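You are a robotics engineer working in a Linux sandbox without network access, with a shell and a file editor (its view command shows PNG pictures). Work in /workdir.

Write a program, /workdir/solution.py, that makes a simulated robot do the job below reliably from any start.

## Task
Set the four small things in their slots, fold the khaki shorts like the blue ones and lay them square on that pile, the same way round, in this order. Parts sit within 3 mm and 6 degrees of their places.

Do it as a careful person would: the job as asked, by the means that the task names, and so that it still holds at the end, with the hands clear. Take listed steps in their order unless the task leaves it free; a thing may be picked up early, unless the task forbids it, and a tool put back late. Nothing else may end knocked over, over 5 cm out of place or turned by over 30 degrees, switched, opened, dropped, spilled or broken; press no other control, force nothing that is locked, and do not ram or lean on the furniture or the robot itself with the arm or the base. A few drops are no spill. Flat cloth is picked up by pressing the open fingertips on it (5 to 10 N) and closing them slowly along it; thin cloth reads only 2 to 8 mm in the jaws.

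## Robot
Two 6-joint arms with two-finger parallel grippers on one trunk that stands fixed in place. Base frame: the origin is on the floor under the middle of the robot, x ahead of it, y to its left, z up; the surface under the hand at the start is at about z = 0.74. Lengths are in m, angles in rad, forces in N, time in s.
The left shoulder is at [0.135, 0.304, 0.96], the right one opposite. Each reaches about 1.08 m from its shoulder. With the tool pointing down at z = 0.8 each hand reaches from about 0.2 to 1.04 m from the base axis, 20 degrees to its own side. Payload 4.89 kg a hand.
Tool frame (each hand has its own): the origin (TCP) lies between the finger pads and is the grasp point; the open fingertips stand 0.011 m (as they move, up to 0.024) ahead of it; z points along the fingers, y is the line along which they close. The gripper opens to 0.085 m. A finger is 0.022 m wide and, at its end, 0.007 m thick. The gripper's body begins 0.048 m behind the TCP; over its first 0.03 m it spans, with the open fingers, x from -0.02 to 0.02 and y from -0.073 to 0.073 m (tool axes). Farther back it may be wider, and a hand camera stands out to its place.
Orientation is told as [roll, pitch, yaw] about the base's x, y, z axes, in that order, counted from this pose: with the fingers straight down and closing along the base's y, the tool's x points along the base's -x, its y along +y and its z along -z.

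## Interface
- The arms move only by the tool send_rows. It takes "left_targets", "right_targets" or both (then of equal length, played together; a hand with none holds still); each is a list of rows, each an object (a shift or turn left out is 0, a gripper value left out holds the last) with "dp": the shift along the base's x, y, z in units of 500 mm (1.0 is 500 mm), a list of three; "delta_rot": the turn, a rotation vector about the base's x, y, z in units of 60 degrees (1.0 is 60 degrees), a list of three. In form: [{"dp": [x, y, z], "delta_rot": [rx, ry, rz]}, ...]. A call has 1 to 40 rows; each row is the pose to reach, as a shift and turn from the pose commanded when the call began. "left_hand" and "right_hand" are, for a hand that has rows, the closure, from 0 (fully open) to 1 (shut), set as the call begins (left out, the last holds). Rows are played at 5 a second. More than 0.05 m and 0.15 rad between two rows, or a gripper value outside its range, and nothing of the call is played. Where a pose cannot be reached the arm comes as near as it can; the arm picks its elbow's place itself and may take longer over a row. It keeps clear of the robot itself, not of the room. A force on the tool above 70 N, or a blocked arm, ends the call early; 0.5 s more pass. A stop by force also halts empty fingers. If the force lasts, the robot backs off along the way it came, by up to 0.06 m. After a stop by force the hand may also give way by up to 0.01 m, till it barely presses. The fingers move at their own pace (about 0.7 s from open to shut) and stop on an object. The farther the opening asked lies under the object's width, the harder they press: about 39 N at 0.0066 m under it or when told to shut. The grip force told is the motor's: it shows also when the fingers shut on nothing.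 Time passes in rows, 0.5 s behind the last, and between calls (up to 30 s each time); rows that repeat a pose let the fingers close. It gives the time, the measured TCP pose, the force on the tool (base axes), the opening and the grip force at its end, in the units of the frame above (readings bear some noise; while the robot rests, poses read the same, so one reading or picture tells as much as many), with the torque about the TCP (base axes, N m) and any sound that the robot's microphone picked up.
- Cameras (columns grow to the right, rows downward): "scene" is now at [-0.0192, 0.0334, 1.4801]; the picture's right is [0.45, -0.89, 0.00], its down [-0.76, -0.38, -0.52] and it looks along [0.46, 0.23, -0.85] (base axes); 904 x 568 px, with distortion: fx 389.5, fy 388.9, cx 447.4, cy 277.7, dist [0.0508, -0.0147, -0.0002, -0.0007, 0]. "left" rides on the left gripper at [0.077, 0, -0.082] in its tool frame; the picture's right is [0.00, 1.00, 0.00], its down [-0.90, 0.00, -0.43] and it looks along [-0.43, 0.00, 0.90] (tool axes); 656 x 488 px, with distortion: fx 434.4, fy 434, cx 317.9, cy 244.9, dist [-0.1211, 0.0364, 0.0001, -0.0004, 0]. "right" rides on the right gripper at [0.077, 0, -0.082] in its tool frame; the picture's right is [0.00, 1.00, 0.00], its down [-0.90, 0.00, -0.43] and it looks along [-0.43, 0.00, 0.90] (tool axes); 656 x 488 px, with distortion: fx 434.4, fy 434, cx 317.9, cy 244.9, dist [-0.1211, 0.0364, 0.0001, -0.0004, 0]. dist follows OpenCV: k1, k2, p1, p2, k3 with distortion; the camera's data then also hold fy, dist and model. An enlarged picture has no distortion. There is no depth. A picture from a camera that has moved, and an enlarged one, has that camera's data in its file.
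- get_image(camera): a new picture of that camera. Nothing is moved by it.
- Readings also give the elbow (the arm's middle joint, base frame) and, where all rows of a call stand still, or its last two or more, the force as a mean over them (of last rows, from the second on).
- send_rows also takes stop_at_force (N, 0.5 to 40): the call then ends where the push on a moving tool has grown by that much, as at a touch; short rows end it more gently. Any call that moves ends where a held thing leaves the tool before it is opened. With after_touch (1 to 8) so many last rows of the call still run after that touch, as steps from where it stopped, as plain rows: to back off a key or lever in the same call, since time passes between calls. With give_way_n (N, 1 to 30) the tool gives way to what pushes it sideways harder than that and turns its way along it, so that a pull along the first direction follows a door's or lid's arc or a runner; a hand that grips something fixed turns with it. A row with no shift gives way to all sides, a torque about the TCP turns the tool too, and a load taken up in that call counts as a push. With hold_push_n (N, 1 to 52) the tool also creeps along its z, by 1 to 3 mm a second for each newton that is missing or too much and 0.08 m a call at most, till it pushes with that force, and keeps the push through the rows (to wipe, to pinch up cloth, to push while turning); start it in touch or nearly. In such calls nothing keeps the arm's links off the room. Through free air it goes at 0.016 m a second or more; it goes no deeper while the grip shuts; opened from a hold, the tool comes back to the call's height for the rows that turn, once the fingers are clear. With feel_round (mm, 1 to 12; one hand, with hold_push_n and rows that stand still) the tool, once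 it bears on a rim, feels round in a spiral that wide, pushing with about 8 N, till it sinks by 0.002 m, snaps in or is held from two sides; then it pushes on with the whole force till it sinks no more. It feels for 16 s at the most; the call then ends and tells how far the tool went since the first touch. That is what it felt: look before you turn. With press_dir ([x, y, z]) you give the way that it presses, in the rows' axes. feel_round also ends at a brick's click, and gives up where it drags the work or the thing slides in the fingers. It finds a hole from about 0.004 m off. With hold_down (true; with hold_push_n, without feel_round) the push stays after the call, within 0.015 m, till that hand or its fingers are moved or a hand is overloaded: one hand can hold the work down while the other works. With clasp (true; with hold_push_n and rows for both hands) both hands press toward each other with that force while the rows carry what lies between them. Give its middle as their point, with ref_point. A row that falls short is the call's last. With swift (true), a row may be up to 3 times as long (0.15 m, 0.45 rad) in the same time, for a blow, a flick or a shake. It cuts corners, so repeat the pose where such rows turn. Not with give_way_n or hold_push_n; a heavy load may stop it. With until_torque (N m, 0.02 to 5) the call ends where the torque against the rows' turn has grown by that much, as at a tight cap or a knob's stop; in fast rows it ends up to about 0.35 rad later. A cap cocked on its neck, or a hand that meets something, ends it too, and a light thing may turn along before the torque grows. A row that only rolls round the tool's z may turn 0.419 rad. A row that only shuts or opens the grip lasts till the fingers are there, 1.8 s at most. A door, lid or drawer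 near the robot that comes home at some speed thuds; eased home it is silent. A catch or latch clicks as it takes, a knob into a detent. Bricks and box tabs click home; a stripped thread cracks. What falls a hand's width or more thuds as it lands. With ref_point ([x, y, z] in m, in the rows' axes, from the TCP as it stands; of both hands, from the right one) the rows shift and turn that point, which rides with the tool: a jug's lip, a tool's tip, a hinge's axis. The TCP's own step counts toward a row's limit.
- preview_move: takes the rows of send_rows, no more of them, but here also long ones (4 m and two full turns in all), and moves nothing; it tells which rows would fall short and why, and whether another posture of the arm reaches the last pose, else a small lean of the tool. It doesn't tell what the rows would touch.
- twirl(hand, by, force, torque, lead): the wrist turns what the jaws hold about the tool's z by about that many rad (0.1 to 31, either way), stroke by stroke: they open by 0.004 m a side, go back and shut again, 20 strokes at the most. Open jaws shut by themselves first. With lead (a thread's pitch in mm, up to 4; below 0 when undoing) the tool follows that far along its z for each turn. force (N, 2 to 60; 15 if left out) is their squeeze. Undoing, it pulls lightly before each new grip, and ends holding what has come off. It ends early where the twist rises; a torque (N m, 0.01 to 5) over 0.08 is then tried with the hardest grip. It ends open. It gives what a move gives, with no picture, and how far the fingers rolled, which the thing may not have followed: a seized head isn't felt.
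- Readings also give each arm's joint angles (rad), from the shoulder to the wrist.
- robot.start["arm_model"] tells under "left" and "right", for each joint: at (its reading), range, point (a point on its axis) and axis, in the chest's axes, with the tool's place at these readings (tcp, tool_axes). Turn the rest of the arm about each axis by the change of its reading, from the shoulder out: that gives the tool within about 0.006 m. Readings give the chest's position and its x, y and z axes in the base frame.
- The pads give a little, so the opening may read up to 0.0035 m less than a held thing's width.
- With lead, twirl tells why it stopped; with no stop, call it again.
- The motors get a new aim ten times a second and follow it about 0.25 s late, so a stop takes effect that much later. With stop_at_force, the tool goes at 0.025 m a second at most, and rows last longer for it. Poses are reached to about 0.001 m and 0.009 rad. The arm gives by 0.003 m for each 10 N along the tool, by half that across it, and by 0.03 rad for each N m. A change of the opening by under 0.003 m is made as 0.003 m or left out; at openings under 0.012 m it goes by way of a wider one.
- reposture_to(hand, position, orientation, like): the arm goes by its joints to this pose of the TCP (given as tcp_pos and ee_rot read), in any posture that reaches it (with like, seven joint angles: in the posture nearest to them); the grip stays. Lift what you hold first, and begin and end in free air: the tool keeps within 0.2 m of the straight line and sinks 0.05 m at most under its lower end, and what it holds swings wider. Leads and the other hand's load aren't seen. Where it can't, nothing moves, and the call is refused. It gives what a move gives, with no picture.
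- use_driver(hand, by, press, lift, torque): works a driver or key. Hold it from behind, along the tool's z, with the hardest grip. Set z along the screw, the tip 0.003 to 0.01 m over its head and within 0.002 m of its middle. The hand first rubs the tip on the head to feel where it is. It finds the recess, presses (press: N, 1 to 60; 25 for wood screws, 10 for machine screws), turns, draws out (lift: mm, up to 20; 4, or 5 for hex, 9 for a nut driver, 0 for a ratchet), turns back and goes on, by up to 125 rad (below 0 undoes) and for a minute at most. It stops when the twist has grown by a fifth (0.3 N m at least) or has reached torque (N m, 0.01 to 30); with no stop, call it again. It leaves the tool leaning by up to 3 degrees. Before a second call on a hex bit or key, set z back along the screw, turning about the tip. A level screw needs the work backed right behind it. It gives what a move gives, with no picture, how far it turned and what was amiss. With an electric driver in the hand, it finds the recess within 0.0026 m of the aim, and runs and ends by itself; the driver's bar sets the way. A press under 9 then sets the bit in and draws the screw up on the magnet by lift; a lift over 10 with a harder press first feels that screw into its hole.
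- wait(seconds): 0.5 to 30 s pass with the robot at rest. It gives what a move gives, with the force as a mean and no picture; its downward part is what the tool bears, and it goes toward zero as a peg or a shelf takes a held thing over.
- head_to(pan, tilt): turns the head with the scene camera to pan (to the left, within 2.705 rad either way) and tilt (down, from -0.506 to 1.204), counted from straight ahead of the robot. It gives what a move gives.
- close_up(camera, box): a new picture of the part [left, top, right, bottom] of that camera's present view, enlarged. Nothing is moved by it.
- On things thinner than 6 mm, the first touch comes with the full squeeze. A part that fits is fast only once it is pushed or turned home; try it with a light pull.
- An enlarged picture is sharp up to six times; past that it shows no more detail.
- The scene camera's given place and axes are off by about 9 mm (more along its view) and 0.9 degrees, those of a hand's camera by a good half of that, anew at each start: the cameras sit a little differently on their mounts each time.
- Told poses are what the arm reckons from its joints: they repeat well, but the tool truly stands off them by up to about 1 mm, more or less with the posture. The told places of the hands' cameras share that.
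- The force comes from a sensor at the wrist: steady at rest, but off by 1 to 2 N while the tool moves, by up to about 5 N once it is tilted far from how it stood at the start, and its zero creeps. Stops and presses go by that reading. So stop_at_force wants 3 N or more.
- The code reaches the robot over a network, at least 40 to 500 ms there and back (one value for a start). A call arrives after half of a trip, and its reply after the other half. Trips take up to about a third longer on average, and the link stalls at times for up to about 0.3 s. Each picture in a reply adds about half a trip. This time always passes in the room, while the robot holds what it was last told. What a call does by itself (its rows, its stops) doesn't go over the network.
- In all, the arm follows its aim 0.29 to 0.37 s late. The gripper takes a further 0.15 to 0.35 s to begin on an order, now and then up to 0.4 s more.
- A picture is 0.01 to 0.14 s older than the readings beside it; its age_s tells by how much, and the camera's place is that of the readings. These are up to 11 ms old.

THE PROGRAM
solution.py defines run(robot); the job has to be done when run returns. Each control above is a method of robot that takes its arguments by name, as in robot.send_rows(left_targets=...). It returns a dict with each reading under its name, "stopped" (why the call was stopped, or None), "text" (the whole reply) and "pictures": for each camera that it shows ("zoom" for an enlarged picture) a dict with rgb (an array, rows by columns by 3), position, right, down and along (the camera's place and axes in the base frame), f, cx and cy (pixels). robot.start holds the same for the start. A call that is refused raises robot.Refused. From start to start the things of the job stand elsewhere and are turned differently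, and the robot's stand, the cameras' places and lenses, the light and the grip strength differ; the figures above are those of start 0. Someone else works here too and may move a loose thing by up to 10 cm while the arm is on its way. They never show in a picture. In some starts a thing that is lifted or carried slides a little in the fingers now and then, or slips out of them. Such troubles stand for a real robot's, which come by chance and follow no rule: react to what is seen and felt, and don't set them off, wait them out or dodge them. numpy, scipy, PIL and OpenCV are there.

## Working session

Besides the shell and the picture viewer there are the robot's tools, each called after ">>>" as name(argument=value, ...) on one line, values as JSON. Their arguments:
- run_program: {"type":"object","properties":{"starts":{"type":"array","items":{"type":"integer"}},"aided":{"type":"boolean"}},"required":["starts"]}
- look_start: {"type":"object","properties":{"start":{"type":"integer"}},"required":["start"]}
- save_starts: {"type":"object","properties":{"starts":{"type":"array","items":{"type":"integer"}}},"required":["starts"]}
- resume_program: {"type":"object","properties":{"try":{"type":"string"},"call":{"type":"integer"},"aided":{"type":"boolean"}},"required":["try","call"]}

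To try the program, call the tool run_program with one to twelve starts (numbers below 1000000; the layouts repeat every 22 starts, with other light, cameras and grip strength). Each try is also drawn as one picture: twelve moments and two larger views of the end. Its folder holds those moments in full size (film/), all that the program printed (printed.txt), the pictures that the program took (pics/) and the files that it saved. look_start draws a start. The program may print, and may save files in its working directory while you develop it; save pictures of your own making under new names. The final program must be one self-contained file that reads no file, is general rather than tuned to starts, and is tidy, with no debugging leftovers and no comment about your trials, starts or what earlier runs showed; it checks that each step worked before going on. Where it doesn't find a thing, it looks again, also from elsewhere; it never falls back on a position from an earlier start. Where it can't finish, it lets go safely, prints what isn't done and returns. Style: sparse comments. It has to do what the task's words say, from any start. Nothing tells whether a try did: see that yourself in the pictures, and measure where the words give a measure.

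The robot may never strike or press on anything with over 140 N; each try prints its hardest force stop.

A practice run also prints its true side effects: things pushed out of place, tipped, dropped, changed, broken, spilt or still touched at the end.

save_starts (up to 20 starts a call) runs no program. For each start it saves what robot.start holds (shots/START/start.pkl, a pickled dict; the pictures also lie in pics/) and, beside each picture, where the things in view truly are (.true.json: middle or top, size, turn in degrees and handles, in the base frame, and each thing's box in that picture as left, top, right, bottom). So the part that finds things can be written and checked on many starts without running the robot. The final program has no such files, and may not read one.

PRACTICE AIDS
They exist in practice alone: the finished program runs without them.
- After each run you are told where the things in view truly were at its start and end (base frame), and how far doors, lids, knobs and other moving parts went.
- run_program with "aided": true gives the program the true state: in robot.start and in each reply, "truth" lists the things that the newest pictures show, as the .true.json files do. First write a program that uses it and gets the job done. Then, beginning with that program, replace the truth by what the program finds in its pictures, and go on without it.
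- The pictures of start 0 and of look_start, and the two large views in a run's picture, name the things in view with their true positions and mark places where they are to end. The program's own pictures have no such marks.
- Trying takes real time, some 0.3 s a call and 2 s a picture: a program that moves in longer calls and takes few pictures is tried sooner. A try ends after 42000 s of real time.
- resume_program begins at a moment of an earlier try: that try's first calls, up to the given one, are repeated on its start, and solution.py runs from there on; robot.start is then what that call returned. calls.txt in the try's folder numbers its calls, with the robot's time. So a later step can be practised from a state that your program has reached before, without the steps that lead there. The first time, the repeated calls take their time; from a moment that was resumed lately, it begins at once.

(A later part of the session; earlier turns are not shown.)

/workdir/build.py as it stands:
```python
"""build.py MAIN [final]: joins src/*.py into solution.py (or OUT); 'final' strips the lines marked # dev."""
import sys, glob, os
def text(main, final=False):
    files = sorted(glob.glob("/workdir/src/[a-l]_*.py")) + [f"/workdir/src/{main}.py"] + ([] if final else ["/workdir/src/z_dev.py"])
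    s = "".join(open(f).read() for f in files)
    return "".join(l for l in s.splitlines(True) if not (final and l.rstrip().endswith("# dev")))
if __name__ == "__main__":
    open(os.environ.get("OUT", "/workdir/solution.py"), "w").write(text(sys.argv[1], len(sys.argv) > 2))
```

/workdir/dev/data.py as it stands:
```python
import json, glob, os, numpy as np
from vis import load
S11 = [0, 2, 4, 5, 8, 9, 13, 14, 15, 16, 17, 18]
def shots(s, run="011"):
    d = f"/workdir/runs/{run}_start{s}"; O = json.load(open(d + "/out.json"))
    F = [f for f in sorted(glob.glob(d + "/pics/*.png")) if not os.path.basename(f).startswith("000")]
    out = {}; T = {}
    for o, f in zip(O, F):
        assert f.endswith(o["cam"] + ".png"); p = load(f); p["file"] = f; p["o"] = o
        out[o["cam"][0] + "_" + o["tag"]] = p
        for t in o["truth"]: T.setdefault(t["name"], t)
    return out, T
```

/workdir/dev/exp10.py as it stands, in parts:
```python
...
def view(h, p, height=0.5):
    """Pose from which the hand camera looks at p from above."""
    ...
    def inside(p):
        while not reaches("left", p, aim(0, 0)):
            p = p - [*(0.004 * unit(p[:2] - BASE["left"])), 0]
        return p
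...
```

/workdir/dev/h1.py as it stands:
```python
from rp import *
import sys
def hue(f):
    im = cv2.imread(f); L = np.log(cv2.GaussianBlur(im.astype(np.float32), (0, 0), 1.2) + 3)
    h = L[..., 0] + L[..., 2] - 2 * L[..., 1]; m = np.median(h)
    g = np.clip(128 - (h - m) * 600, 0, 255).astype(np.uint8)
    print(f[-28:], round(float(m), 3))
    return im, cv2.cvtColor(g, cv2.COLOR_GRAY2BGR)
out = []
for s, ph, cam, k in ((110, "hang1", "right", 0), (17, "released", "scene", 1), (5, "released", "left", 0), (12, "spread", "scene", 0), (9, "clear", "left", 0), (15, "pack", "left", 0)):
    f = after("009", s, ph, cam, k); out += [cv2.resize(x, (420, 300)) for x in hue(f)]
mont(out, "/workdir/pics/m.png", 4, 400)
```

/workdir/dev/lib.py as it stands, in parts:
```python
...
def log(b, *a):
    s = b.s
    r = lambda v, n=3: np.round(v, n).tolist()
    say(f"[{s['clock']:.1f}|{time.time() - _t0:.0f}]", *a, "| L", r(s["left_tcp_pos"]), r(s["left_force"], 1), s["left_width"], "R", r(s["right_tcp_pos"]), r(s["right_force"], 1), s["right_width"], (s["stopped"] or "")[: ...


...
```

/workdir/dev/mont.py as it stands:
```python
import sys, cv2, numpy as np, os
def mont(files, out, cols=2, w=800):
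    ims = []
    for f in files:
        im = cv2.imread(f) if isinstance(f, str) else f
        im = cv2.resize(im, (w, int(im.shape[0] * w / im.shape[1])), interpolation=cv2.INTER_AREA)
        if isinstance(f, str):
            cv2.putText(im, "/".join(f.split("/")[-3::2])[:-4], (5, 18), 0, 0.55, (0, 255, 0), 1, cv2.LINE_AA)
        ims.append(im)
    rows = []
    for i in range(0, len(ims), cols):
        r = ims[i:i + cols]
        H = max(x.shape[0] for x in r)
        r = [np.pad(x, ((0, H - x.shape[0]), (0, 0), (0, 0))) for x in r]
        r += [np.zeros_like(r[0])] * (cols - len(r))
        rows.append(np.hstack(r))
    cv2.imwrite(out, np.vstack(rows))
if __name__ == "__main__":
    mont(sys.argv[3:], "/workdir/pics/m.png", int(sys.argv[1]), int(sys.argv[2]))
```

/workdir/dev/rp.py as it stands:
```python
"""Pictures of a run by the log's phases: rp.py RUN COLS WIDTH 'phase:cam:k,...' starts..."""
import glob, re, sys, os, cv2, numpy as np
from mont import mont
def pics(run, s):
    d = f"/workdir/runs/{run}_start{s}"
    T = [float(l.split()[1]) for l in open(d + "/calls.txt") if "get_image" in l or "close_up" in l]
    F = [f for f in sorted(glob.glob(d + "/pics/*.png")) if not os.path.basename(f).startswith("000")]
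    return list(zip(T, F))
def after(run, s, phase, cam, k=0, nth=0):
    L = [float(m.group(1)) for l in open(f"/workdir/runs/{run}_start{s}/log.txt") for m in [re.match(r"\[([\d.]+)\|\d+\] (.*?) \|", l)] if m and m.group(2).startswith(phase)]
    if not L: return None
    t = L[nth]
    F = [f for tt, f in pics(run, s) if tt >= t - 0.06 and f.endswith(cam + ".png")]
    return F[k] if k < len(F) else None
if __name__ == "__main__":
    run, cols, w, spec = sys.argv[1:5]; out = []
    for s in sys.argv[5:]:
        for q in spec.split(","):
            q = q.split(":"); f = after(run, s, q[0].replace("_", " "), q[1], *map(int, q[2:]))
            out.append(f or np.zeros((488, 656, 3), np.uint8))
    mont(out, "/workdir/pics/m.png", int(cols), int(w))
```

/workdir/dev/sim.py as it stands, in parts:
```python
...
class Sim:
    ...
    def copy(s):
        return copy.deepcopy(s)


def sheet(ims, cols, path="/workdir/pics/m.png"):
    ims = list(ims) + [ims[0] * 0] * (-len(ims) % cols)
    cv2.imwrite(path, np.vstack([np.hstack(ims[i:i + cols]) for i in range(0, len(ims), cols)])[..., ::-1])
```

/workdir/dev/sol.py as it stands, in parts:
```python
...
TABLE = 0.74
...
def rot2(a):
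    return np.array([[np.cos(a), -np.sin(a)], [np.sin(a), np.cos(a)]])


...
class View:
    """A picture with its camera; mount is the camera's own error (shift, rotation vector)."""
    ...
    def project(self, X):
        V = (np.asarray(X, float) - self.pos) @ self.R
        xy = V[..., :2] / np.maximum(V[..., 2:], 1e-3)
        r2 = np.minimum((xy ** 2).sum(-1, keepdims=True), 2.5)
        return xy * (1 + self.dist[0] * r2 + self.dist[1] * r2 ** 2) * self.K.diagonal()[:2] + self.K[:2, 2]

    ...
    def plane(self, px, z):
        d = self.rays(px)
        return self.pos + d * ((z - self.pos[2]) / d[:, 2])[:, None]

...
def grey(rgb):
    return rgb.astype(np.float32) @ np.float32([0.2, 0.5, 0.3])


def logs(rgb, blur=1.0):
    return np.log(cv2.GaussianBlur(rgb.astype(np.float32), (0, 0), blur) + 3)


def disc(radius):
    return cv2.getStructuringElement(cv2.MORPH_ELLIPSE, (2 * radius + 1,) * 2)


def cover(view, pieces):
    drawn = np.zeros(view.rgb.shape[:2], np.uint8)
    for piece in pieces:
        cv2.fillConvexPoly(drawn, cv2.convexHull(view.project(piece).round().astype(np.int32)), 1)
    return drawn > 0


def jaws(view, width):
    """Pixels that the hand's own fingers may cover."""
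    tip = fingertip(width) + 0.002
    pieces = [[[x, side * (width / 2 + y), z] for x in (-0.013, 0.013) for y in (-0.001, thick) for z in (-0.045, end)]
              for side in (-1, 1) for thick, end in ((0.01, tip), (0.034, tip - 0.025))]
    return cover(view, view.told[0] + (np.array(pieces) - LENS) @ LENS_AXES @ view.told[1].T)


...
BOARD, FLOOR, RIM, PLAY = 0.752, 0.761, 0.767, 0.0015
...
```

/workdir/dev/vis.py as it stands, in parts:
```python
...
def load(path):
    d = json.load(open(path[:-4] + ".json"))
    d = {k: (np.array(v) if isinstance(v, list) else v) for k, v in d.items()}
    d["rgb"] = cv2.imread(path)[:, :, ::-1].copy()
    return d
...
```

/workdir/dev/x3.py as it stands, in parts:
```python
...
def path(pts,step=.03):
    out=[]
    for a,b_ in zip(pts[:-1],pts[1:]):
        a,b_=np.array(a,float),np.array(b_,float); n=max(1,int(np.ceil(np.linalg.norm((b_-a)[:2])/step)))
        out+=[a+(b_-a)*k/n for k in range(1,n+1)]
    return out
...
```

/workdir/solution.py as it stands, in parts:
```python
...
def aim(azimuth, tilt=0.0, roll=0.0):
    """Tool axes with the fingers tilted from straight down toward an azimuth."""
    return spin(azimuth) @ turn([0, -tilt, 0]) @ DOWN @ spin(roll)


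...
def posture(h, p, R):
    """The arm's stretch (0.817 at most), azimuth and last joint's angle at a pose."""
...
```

View /workdir/pics/m.png

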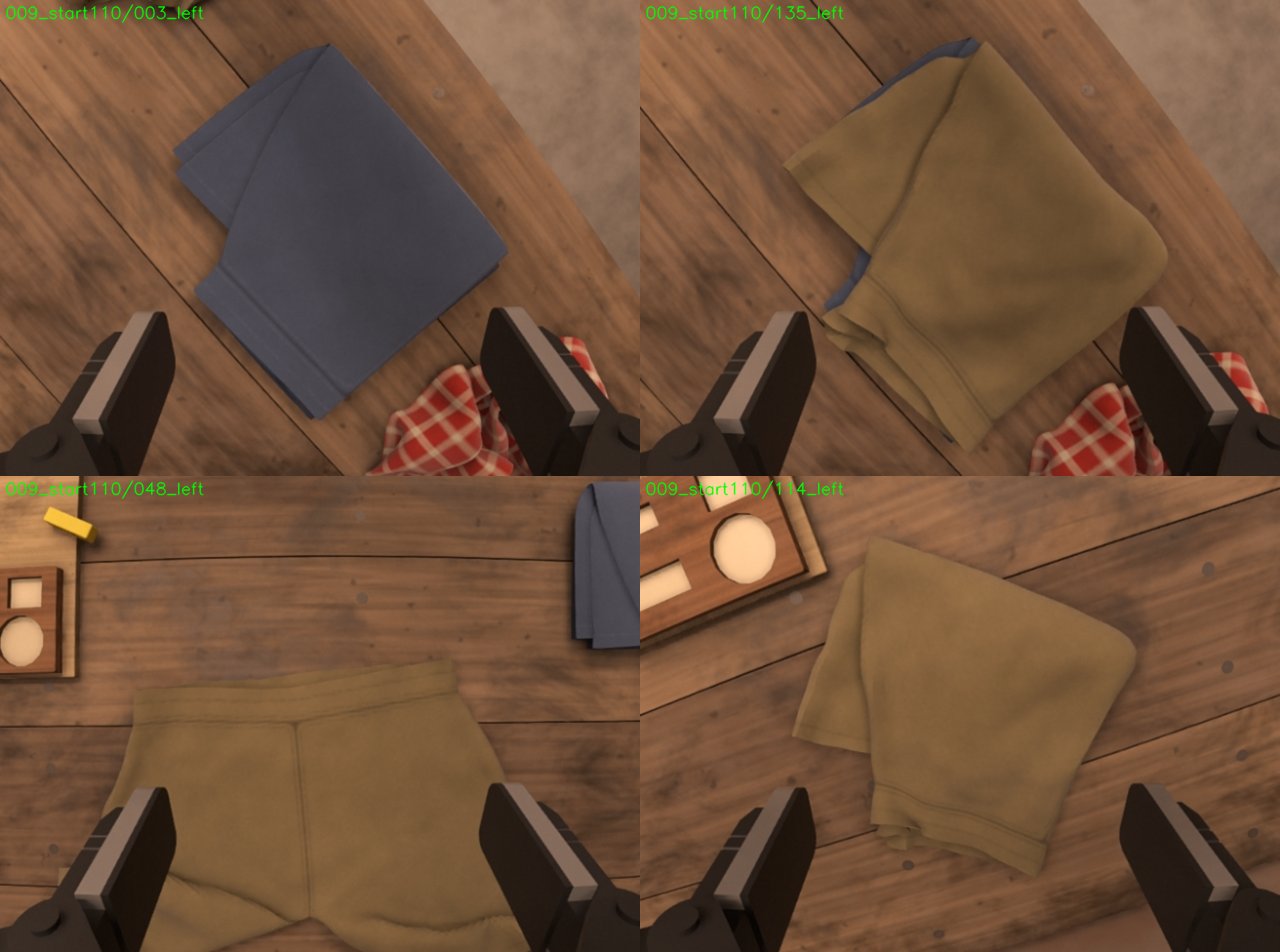

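```bash
cd /workdir/dev; sed -i 's/(9, "clear"/(7, "clear"/' h1.py; python3 h1.py
```

```text
_start110/pics/013_right.png 0.037
9_start17/pics/025_scene.png -0.019
009_start5/pics/024_left.png -0.015
9_start12/pics/031_scene.png -0.011
009_start7/pics/041_left.png -0.029
09_start15/pics/124_left.png 0.048
```

View /workdir/pics/m.png

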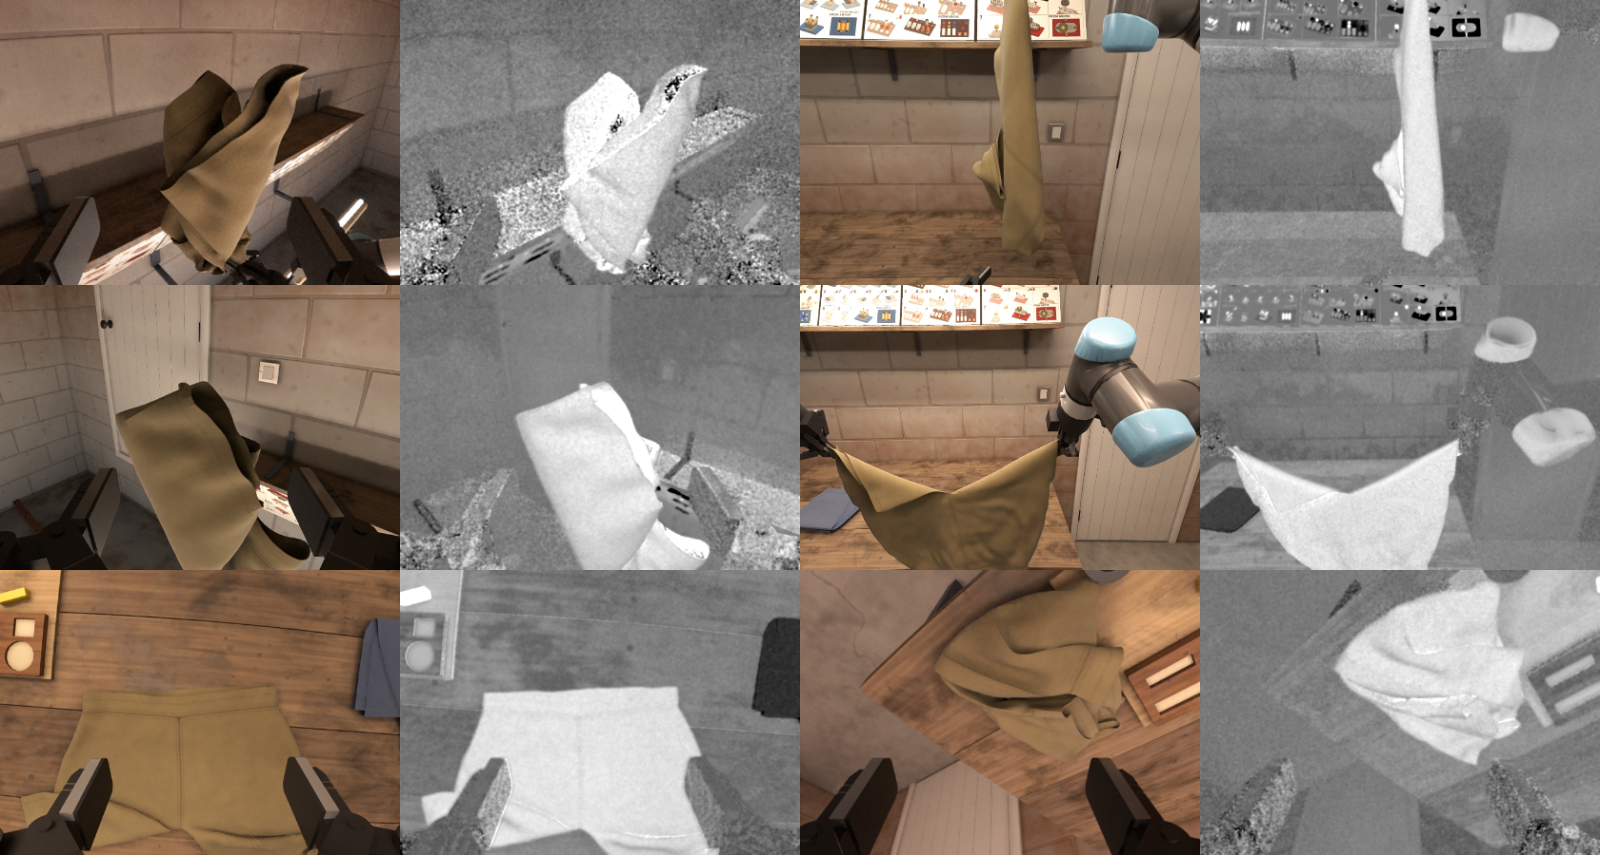

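```bash
cd /workdir
cd dev; cat > v1.py <<'EOF'
from xs import *
import pickle
ims=[]
for k in range(12):
    s=pickle.load(open(f"/tmp/lay{k}.pkl","rb")); ims.append(s.view(span=.9,size=260,label=f"{k} L{s.layout}"))
sheet(ims,6)
EOF
python3 v1.py; cd ..; python3 - <<'EOF'
import sys; sys.path.insert(0,'/workdir')
from solution import *
for z in (.79,.85,.95,1.05,1.2,1.3):
    out=[]
    for t in (0,.3,.6,.8,1.0,1.2,1.4,1.57):
        r=max(r for r in np.arange(.5,1.2,.002) if posture("left",np.array([.06+r,.42,z]),aim(0.15,t))[0]<=.812)
        out.append(round(r,3))
    print(z,out)
EOF
```

```text
0.79 [np.float64(0.918), np.float64(0.986), np.float64(1.038), np.float64(1.058), np.float64(1.066), np.float64(1.062), np.float64(1.042), np.float64(1.016)]
0.85 [np.float64(0.91), np.float64(0.982), np.float64(1.038), np.float64(1.062), np.float64(1.074), np.float64(1.072), np.float64(1.056), np.float64(1.034)]
0.95 [np.float64(0.888), np.float64(0.964), np.float64(1.028), np.float64(1.058), np.float64(1.076), np.float64(1.08), np.float64(1.072), np.float64(1.054)]
1.05 [np.float64(0.85), np.float64(0.934), np.float64(1.004), np.float64(1.04), np.float64(1.064), np.float64(1.076), np.float64(1.074), np.float64(1.06)]
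1.2 [np.float64(0.764), np.float64(0.858), np.float64(0.944), np.float64(0.99), np.float64(1.024), np.float64(1.046), np.float64(1.054), np.float64(1.048)]
1.3 [np.float64(0.678), np.float64(0.782), np.float64(0.882), np.float64(0.936), np.float64(0.98), np.float64(1.008), np.float64(1.024), np.float64(1.024)]
```

View /workdir/pics/m.png

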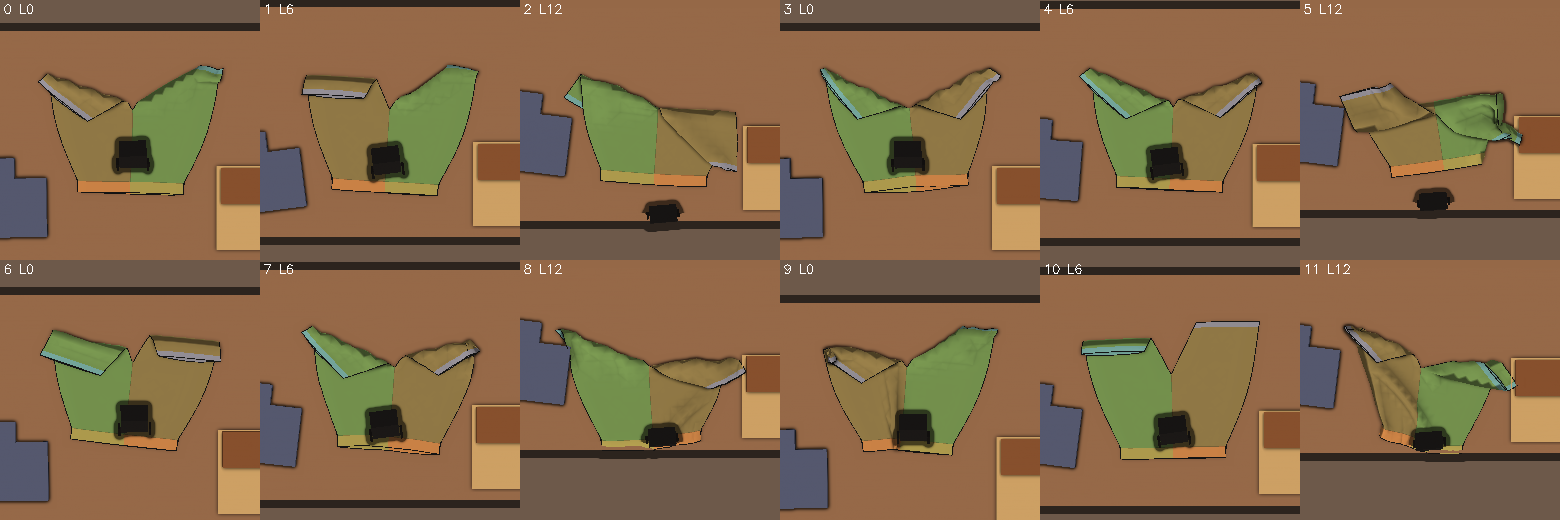

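```bash
cd /workdir; cat > src/e_clothsee.py <<'EOF'


# ---------------------------------------------------------------- seeing cloth

PILE_TOP = 0.772
# the shorts' half width against the distance below the waistband
WAIST, SEAM = 0.187, ([0, 0.04, 0.1, 0.16, 0.22, 0.27, 0.33, 0.475], [0.187, 0.187, 0.216, 0.243, 0.264, 0.277, 0.289, 0.31])
# outline of folded shorts: x runs from the crease to the waistband, y toward the centre fold
FOLDED = np.array([[-0.136, 0.1525], [0.136, 0.1525], [0.136, -0.0345], [0.096, -0.0345], [0.067, -0.0485], [0.067, -0.1575], [-0.078, -0.1365], [-0.136, -0.1245]])


def greenness(view):
    """How much greener each pixel is than wood and wall, and which pixels are bluish."""
    L = logs(view.rgb, 1.2)
    green, warm = L @ np.float32([-1, 2, -1]), L[..., 0] - L[..., 2]
    lit = (L[..., 1] > np.log(22)) & ~view.hidden
    bluish = warm < np.percentile(warm[lit], 70) - 0.65
    return (green - np.percentile(green[lit & ~bluish], 25)) * (L[..., 1] > np.log(12)) * ~view.hidden, bluish


def tidy(mask, radius=2):
    return cv2.morphologyEx(cv2.morphologyEx(np.uint8(mask), cv2.MORPH_OPEN, disc(radius)), cv2.MORPH_CLOSE, disc(radius))


def biggest(mask, within=None):
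    """The connected piece of a mask that has the most pixels (within a region), with its holes filled."""
    count, labels = cv2.connectedComponents(np.uint8(mask))
    votes = np.bincount(labels.ravel() if within is None else labels[within], minlength=count + 1)[1:]
    piece = np.uint8((labels == 1 + votes.argmax()) & (votes.max() > 0))
    return cv2.drawContours(piece, cv2.findContours(piece, cv2.RETR_EXTERNAL, cv2.CHAIN_APPROX_NONE)[0], -1, 1, -1)


def khaki(view, board):
    """The shorts' pixels. The board (given by its corners) has nearly their hue, but is paler."""
    green, bluish = greenness(view)
    mask = (green > 0.115) & ~bluish
    behind = cover(view, [board]) if ((board - view.pos) @ view.R[:, 2] > 0.02).all() else np.zeros_like(mask)
    sure = cv2.erode(np.uint8(mask & ~behind), disc(4)) > 0
    light = cv2.GaussianBlur(grey(view.rgb), (0, 0), 1.2)
    if sure.sum() > 500:
        behind &= (light > 1.15 * np.percentile(light[sure], 80)) | (green < 0.8 * np.median(green[sure]))
    return tidy(mask & ~behind, 3)


def blue(view):
    green, bluish = greenness(view)
    return tidy(bluish & (green < -0.03), 3)


def polygon_distance(xy, corners):
    """Distance to a polygon's outline, below zero inside."""
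    a, d = xy[..., None, :] - corners, np.roll(corners, -1, 0) - corners
    gap = np.linalg.norm(a - np.clip((a * d).sum(-1) / (d * d).sum(-1), 0, 1)[..., None] * d, axis=-1).min(-1)
    b = a - d
    winding = np.arctan2(a[..., 0] * b[..., 1] - a[..., 1] * b[..., 0], (a * b).sum(-1)).sum(-1)
    return np.where(abs(winding) > 3, -gap, gap)


class Patch:
    """The outline of something flat that lies between two heights."""

    def __init__(self, view, mask, low, high):
        self.area = 0
        contours = cv2.findContours(mask, cv2.RETR_EXTERNAL, cv2.CHAIN_APPROX_NONE)[0]
        if contours and len(contours[0]) > 60:
            px = contours[0][::3, 0]
            free = cv2.erode(np.uint8(~view.hidden), disc(5), borderValue=0)[px[:, 1], px[:, 0]] > 0
            along = np.roll(px, -2, 0) - np.roll(px, 2, 0)
            xy, beside = (view.plane(q, high)[:, :2] for q in (px, px + along[:, ::-1] * [-0.2, 0.2]))
            facing = ((beside - xy) * (view.pos[:2] - xy)).sum(1) > 0
            xy[facing] = view.plane(px, low)[facing, :2]
            shape = cv2.moments(np.float32(1000 * xy))
            self.area, self.middle = shape["m00"] / 1e6, np.array([shape["m10"], shape["m01"]]) / max(shape["m00"], 1) / 1000
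            self.ring, self.points, self.whole = xy, xy[free], free.mean() > 0.97

    def local(self, place):
        return (self.points - place[:2]) @ rot2(place[2])

    def fit(self, yaws):
        """Place (x, y, yaw) of the folded outline that suits the patch best, and the mean misfit."""
        misfit = lambda p: polygon_distance(self.local(p)[::2], FOLDED)
        fits = [least_squares(misfit, [*(self.middle - rot2(a) @ [-0.012, 0.018]), a], x_scale=[0.01, 0.01, 0.1], loss="soft_l1", f_scale=0.004, max_nfev=20) for a in yaws]
        best = min(fits, key=lambda fit: fit.cost)
        return best.x, abs(best.fun).mean()

    def corner(self, near, a, b):
        """The corner near a point, between two edges that run from it in the directions a and b."""
        for _ in range(3):
            d = (self.points - near) @ np.c_[a, b]
            first = d[(abs(d[:, 0] - 0.03) < 0.018) & (abs(d[:, 1]) < 0.04), 1]
            second = d[(abs(d[:, 1] - 0.024) < 0.012) & (abs(d[:, 0]) < 0.05), 0]
            near = near + (np.median(first) * b if len(first) > 2 else 0) + (np.median(second) * a if len(second) > 2 else 0)
        return near if min(len(first), len(second)) > 2 and np.linalg.norm(self.points - near, axis=1).min() < 0.016 else None

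    def waistband(self, yaw):
        """Left and right end of a waistband from which the shorts run in about the direction yaw."""
        v = np.arange(0.01, 0.09, 0.01)
        model = np.vstack([np.c_[np.zeros(21), np.linspace(-WAIST, WAIST, 21)]] + [np.c_[v, side * np.interp(v, *SEAM)] for side in (-1, 1)])
        options = []
        for a in yaw + np.arange(-0.6, 0.61, 0.06):
            xy = self.points @ rot2(a)
            for middle in xy[xy[:, 0] < xy[:, 0].min() + 0.08][::2]:
                options.append((np.minimum(np.linalg.norm(middle + model[:, None] - xy[::2], axis=2).min(1), 0.035).mean(), a, rot2(a) @ middle))
        error, a, middle = min(options, key=lambda option: option[0])
        down, left = rot2(a).T
        ends = [self.corner(middle + side * WAIST * left, -side * left, down) for side in (1, -1)]
        return (*ends, error)
EOF
cat > src/m_none.py <<'EOF'


def run(robot):
    pass
EOF
OUT=dev/sol.py python3 build.py m_none; cd dev; cat > h2.py <<'EOF'
import pickle, time, sys
from sol import *
from data import *
from mont import mont
from sim import BOARD as BD
M = pickle.load(open("mounts.pkl", "rb")); print(type(M), list(M.items())[:1] if isinstance(M, dict) else M[:1])
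out = []
for s in S11:
    P, T = shots(s)
    for tag in ("l_pile0", "l_pile1"):
        p = P[tag]; m = M[s, "l"] if (s, "l") in M else M[s]
        m = np.array(m[0] if len(m) != 6 else m)[:6]
        v = View(p, m); v.hidden = jaws(v, .085); t0 = time.time()
        pa = Patch(v, biggest(blue(v)), TABLE + .004, PILE_TOP)
        place, err = pa.fit(np.arange(-3, 3.2, .78))
        tr = [t for t in p["o"]["truth"] if t["name"].startswith("folded")]; tr = max(tr, key=lambda t: t["centre"][2]) if tr else None
        print(s, tag, np.round(place[:2], 3), round(np.degrees(place[2]), 1), round(err, 4), round(pa.area, 4), pa.whole, tr and (np.round((place[:2] - tr["centre"][:2]) * 1000), round(np.degrees(place[2]) - tr["yaw"] - 90, 1)), round(time.time() - t0, 2))
        im = v.rgb[..., ::-1].copy()
        cv2.polylines(im, [v.project(np.insert(FOLDED @ rot2(place[2]).T + place[:2], 2, PILE_TOP, 1)).round().astype(np.int32)], True, (0, 255, 0))
        if s in (0, 14, 15) : out.append(im)
mont(out, "/workdir/pics/m.png", 3, 500)
EOF
python3 h2.py
```

```text
<class 'dict'> [((0, 'l'), (array([ 0.00669346,  0.00654037,  0.00068316, -0.00246679, -0.00038247,
       -0.00855099]), array([0.47284128, 0.02958097, 0.00310842]), np.float64(8.950848076077177e-05)))]
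0 l_pile0 [0.441 0.882] 2.4 0.0028 0.07 False (array([ 1., -2.]), np.float64(-1.6)) 0.08
0 l_pile1 [0.44  0.885] 2.3 0.0033 0.0676 False (array([-0.,  1.]), np.float64(-1.7)) 0.09
2 l_pile0 [0.456 0.998] -2.1 0.0033 0.0693 True (array([ 1., -2.]), np.float64(-1.1)) 0.06
2 l_pile1 [0.456 1.   ] -2.7 0.0036 0.0688 False (array([1., 0.]), np.float64(-1.7)) 0.08
4 l_pile0 [0.928 0.985] -13.2 0.0069 0.0648 True None 0.07Traceback (most recent call last):
  File "/workdir/dev/h2.py", line 11, in <module>
    p = P[tag]; m = M[s, "l"] if (s, "l") in M else M[s]
        ~^^^^^
KeyError: 'l_pile1'
```

```bash
cd /workdir/dev; sed -i 's/    for tag in ("l_pile0", "l_pile1"):/    for tag in [t for t in ("l_pile0", "l_pile1") if t in P]:/; s/if s in (0, 14, 15) :/if s in (0, 4, 14, 15) :/; s/(np.round((place\[:2\] - tr\["centre"\]\[:2\]) \* 1000), round(np.degrees(place\[2\]) - tr\["yaw"\] - 90, 1))/(np.round((place[:2] - tr["centre"][:2]) * 1000).tolist(), round(float(np.degrees(place[2]) - tr["yaw"] - 90), 1))/; s/print(type(M).*//; s/m.png", 3, 500/m.png", 4, 400/' h2.py; python3 h2.py
```

```text
0 l_pile0 [0.441 0.882] 2.4 0.0028 0.07 False ([1.0, -2.0], -1.6) 0.07
0 l_pile1 [0.44  0.885] 2.3 0.0033 0.0676 False ([-0.0, 1.0], -1.7) 0.08
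2 l_pile0 [0.456 0.998] -2.1 0.0033 0.0693 True ([1.0, -2.0], -1.1) 0.06
2 l_pile1 [0.456 1.   ] -2.7 0.0036 0.0688 False ([1.0, 0.0], -1.7) 0.08
4 l_pile0 [0.928 0.985] -13.2 0.0069 0.0648 True None 0.06
5 l_pile0 [0.835 0.966] -2.2 0.0057 0.0667 True ([-3.0, 1.0], -1.2) 0.06
5 l_pile1 [0.834 0.964] -1.8 0.0051 0.0674 False ([-4.0, -1.0], -0.8) 0.07
8 l_pile0 [0.474 0.944] -3.6 0.0031 0.0696 True ([1.0, -1.0], -0.6) 0.06
8 l_pile1 [0.473 0.947] -4.3 0.0035 0.0684 False ([0.0, 2.0], -1.3) 0.07
9 l_pile0 [0.41 0.98] -0.5 0.0032 0.0694 True ([2.0, -1.0], -0.5) 0.07
9 l_pile1 [0.408 0.982] -1.1 0.0033 0.0683 False ([0.0, 1.0], -1.1) 0.08
13 l_pile0 [0.456 0.993] -1.2 0.0039 0.0687 False ([0.0, -1.0], -0.2) 0.06
13 l_pile1 [0.455 0.994] -2.0 0.0041 0.0669 False ([-1.0, 0.0], -1.0) 0.07
14 l_pile0 [0.518 1.111] -3.7 0.0039 0.0685 True ([-2.0, -2.0], -0.7) 0.07
14 l_pile1 [0.517 1.112] -3.6 0.004 0.0683 False ([-3.0, -1.0], -0.6) 0.09
15 l_pile0 [0.941 0.932] -17.6 0.0061 0.0659 True ([-1.0, -2.0], -0.6) 0.06
15 l_pile1 [0.939 0.931] -18.5 0.0054 0.0668 True ([-3.0, -3.0], -1.5) 0.08
16 l_pile0 [0.818 0.932] -6.5 0.0048 0.0678 True ([-1.0, 1.0], -0.5) 0.06
16 l_pile1 [0.816 0.931] -6.8 0.0045 0.0679 True ([-3.0, 0.0], -0.8) 0.06
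17 l_pile0 [0.571 0.929] 1.3 0.0036 0.0691 True ([-1.0, -1.0], -0.7) 0.06
17 l_pile1 [0.572 0.931] 0.9 0.0037 0.0688 True ([-0.0, 1.0], -1.1) 0.07
18 l_pile0 [0.545 0.995] -6.2 0.0036 0.0689 True ([-1.0, -2.0], -1.2) 0.06
18 l_pile1 [0.545 0.997] -6.8 0.0039 0.0681 False ([-1.0, -0.0], -1.8) 0.07
```

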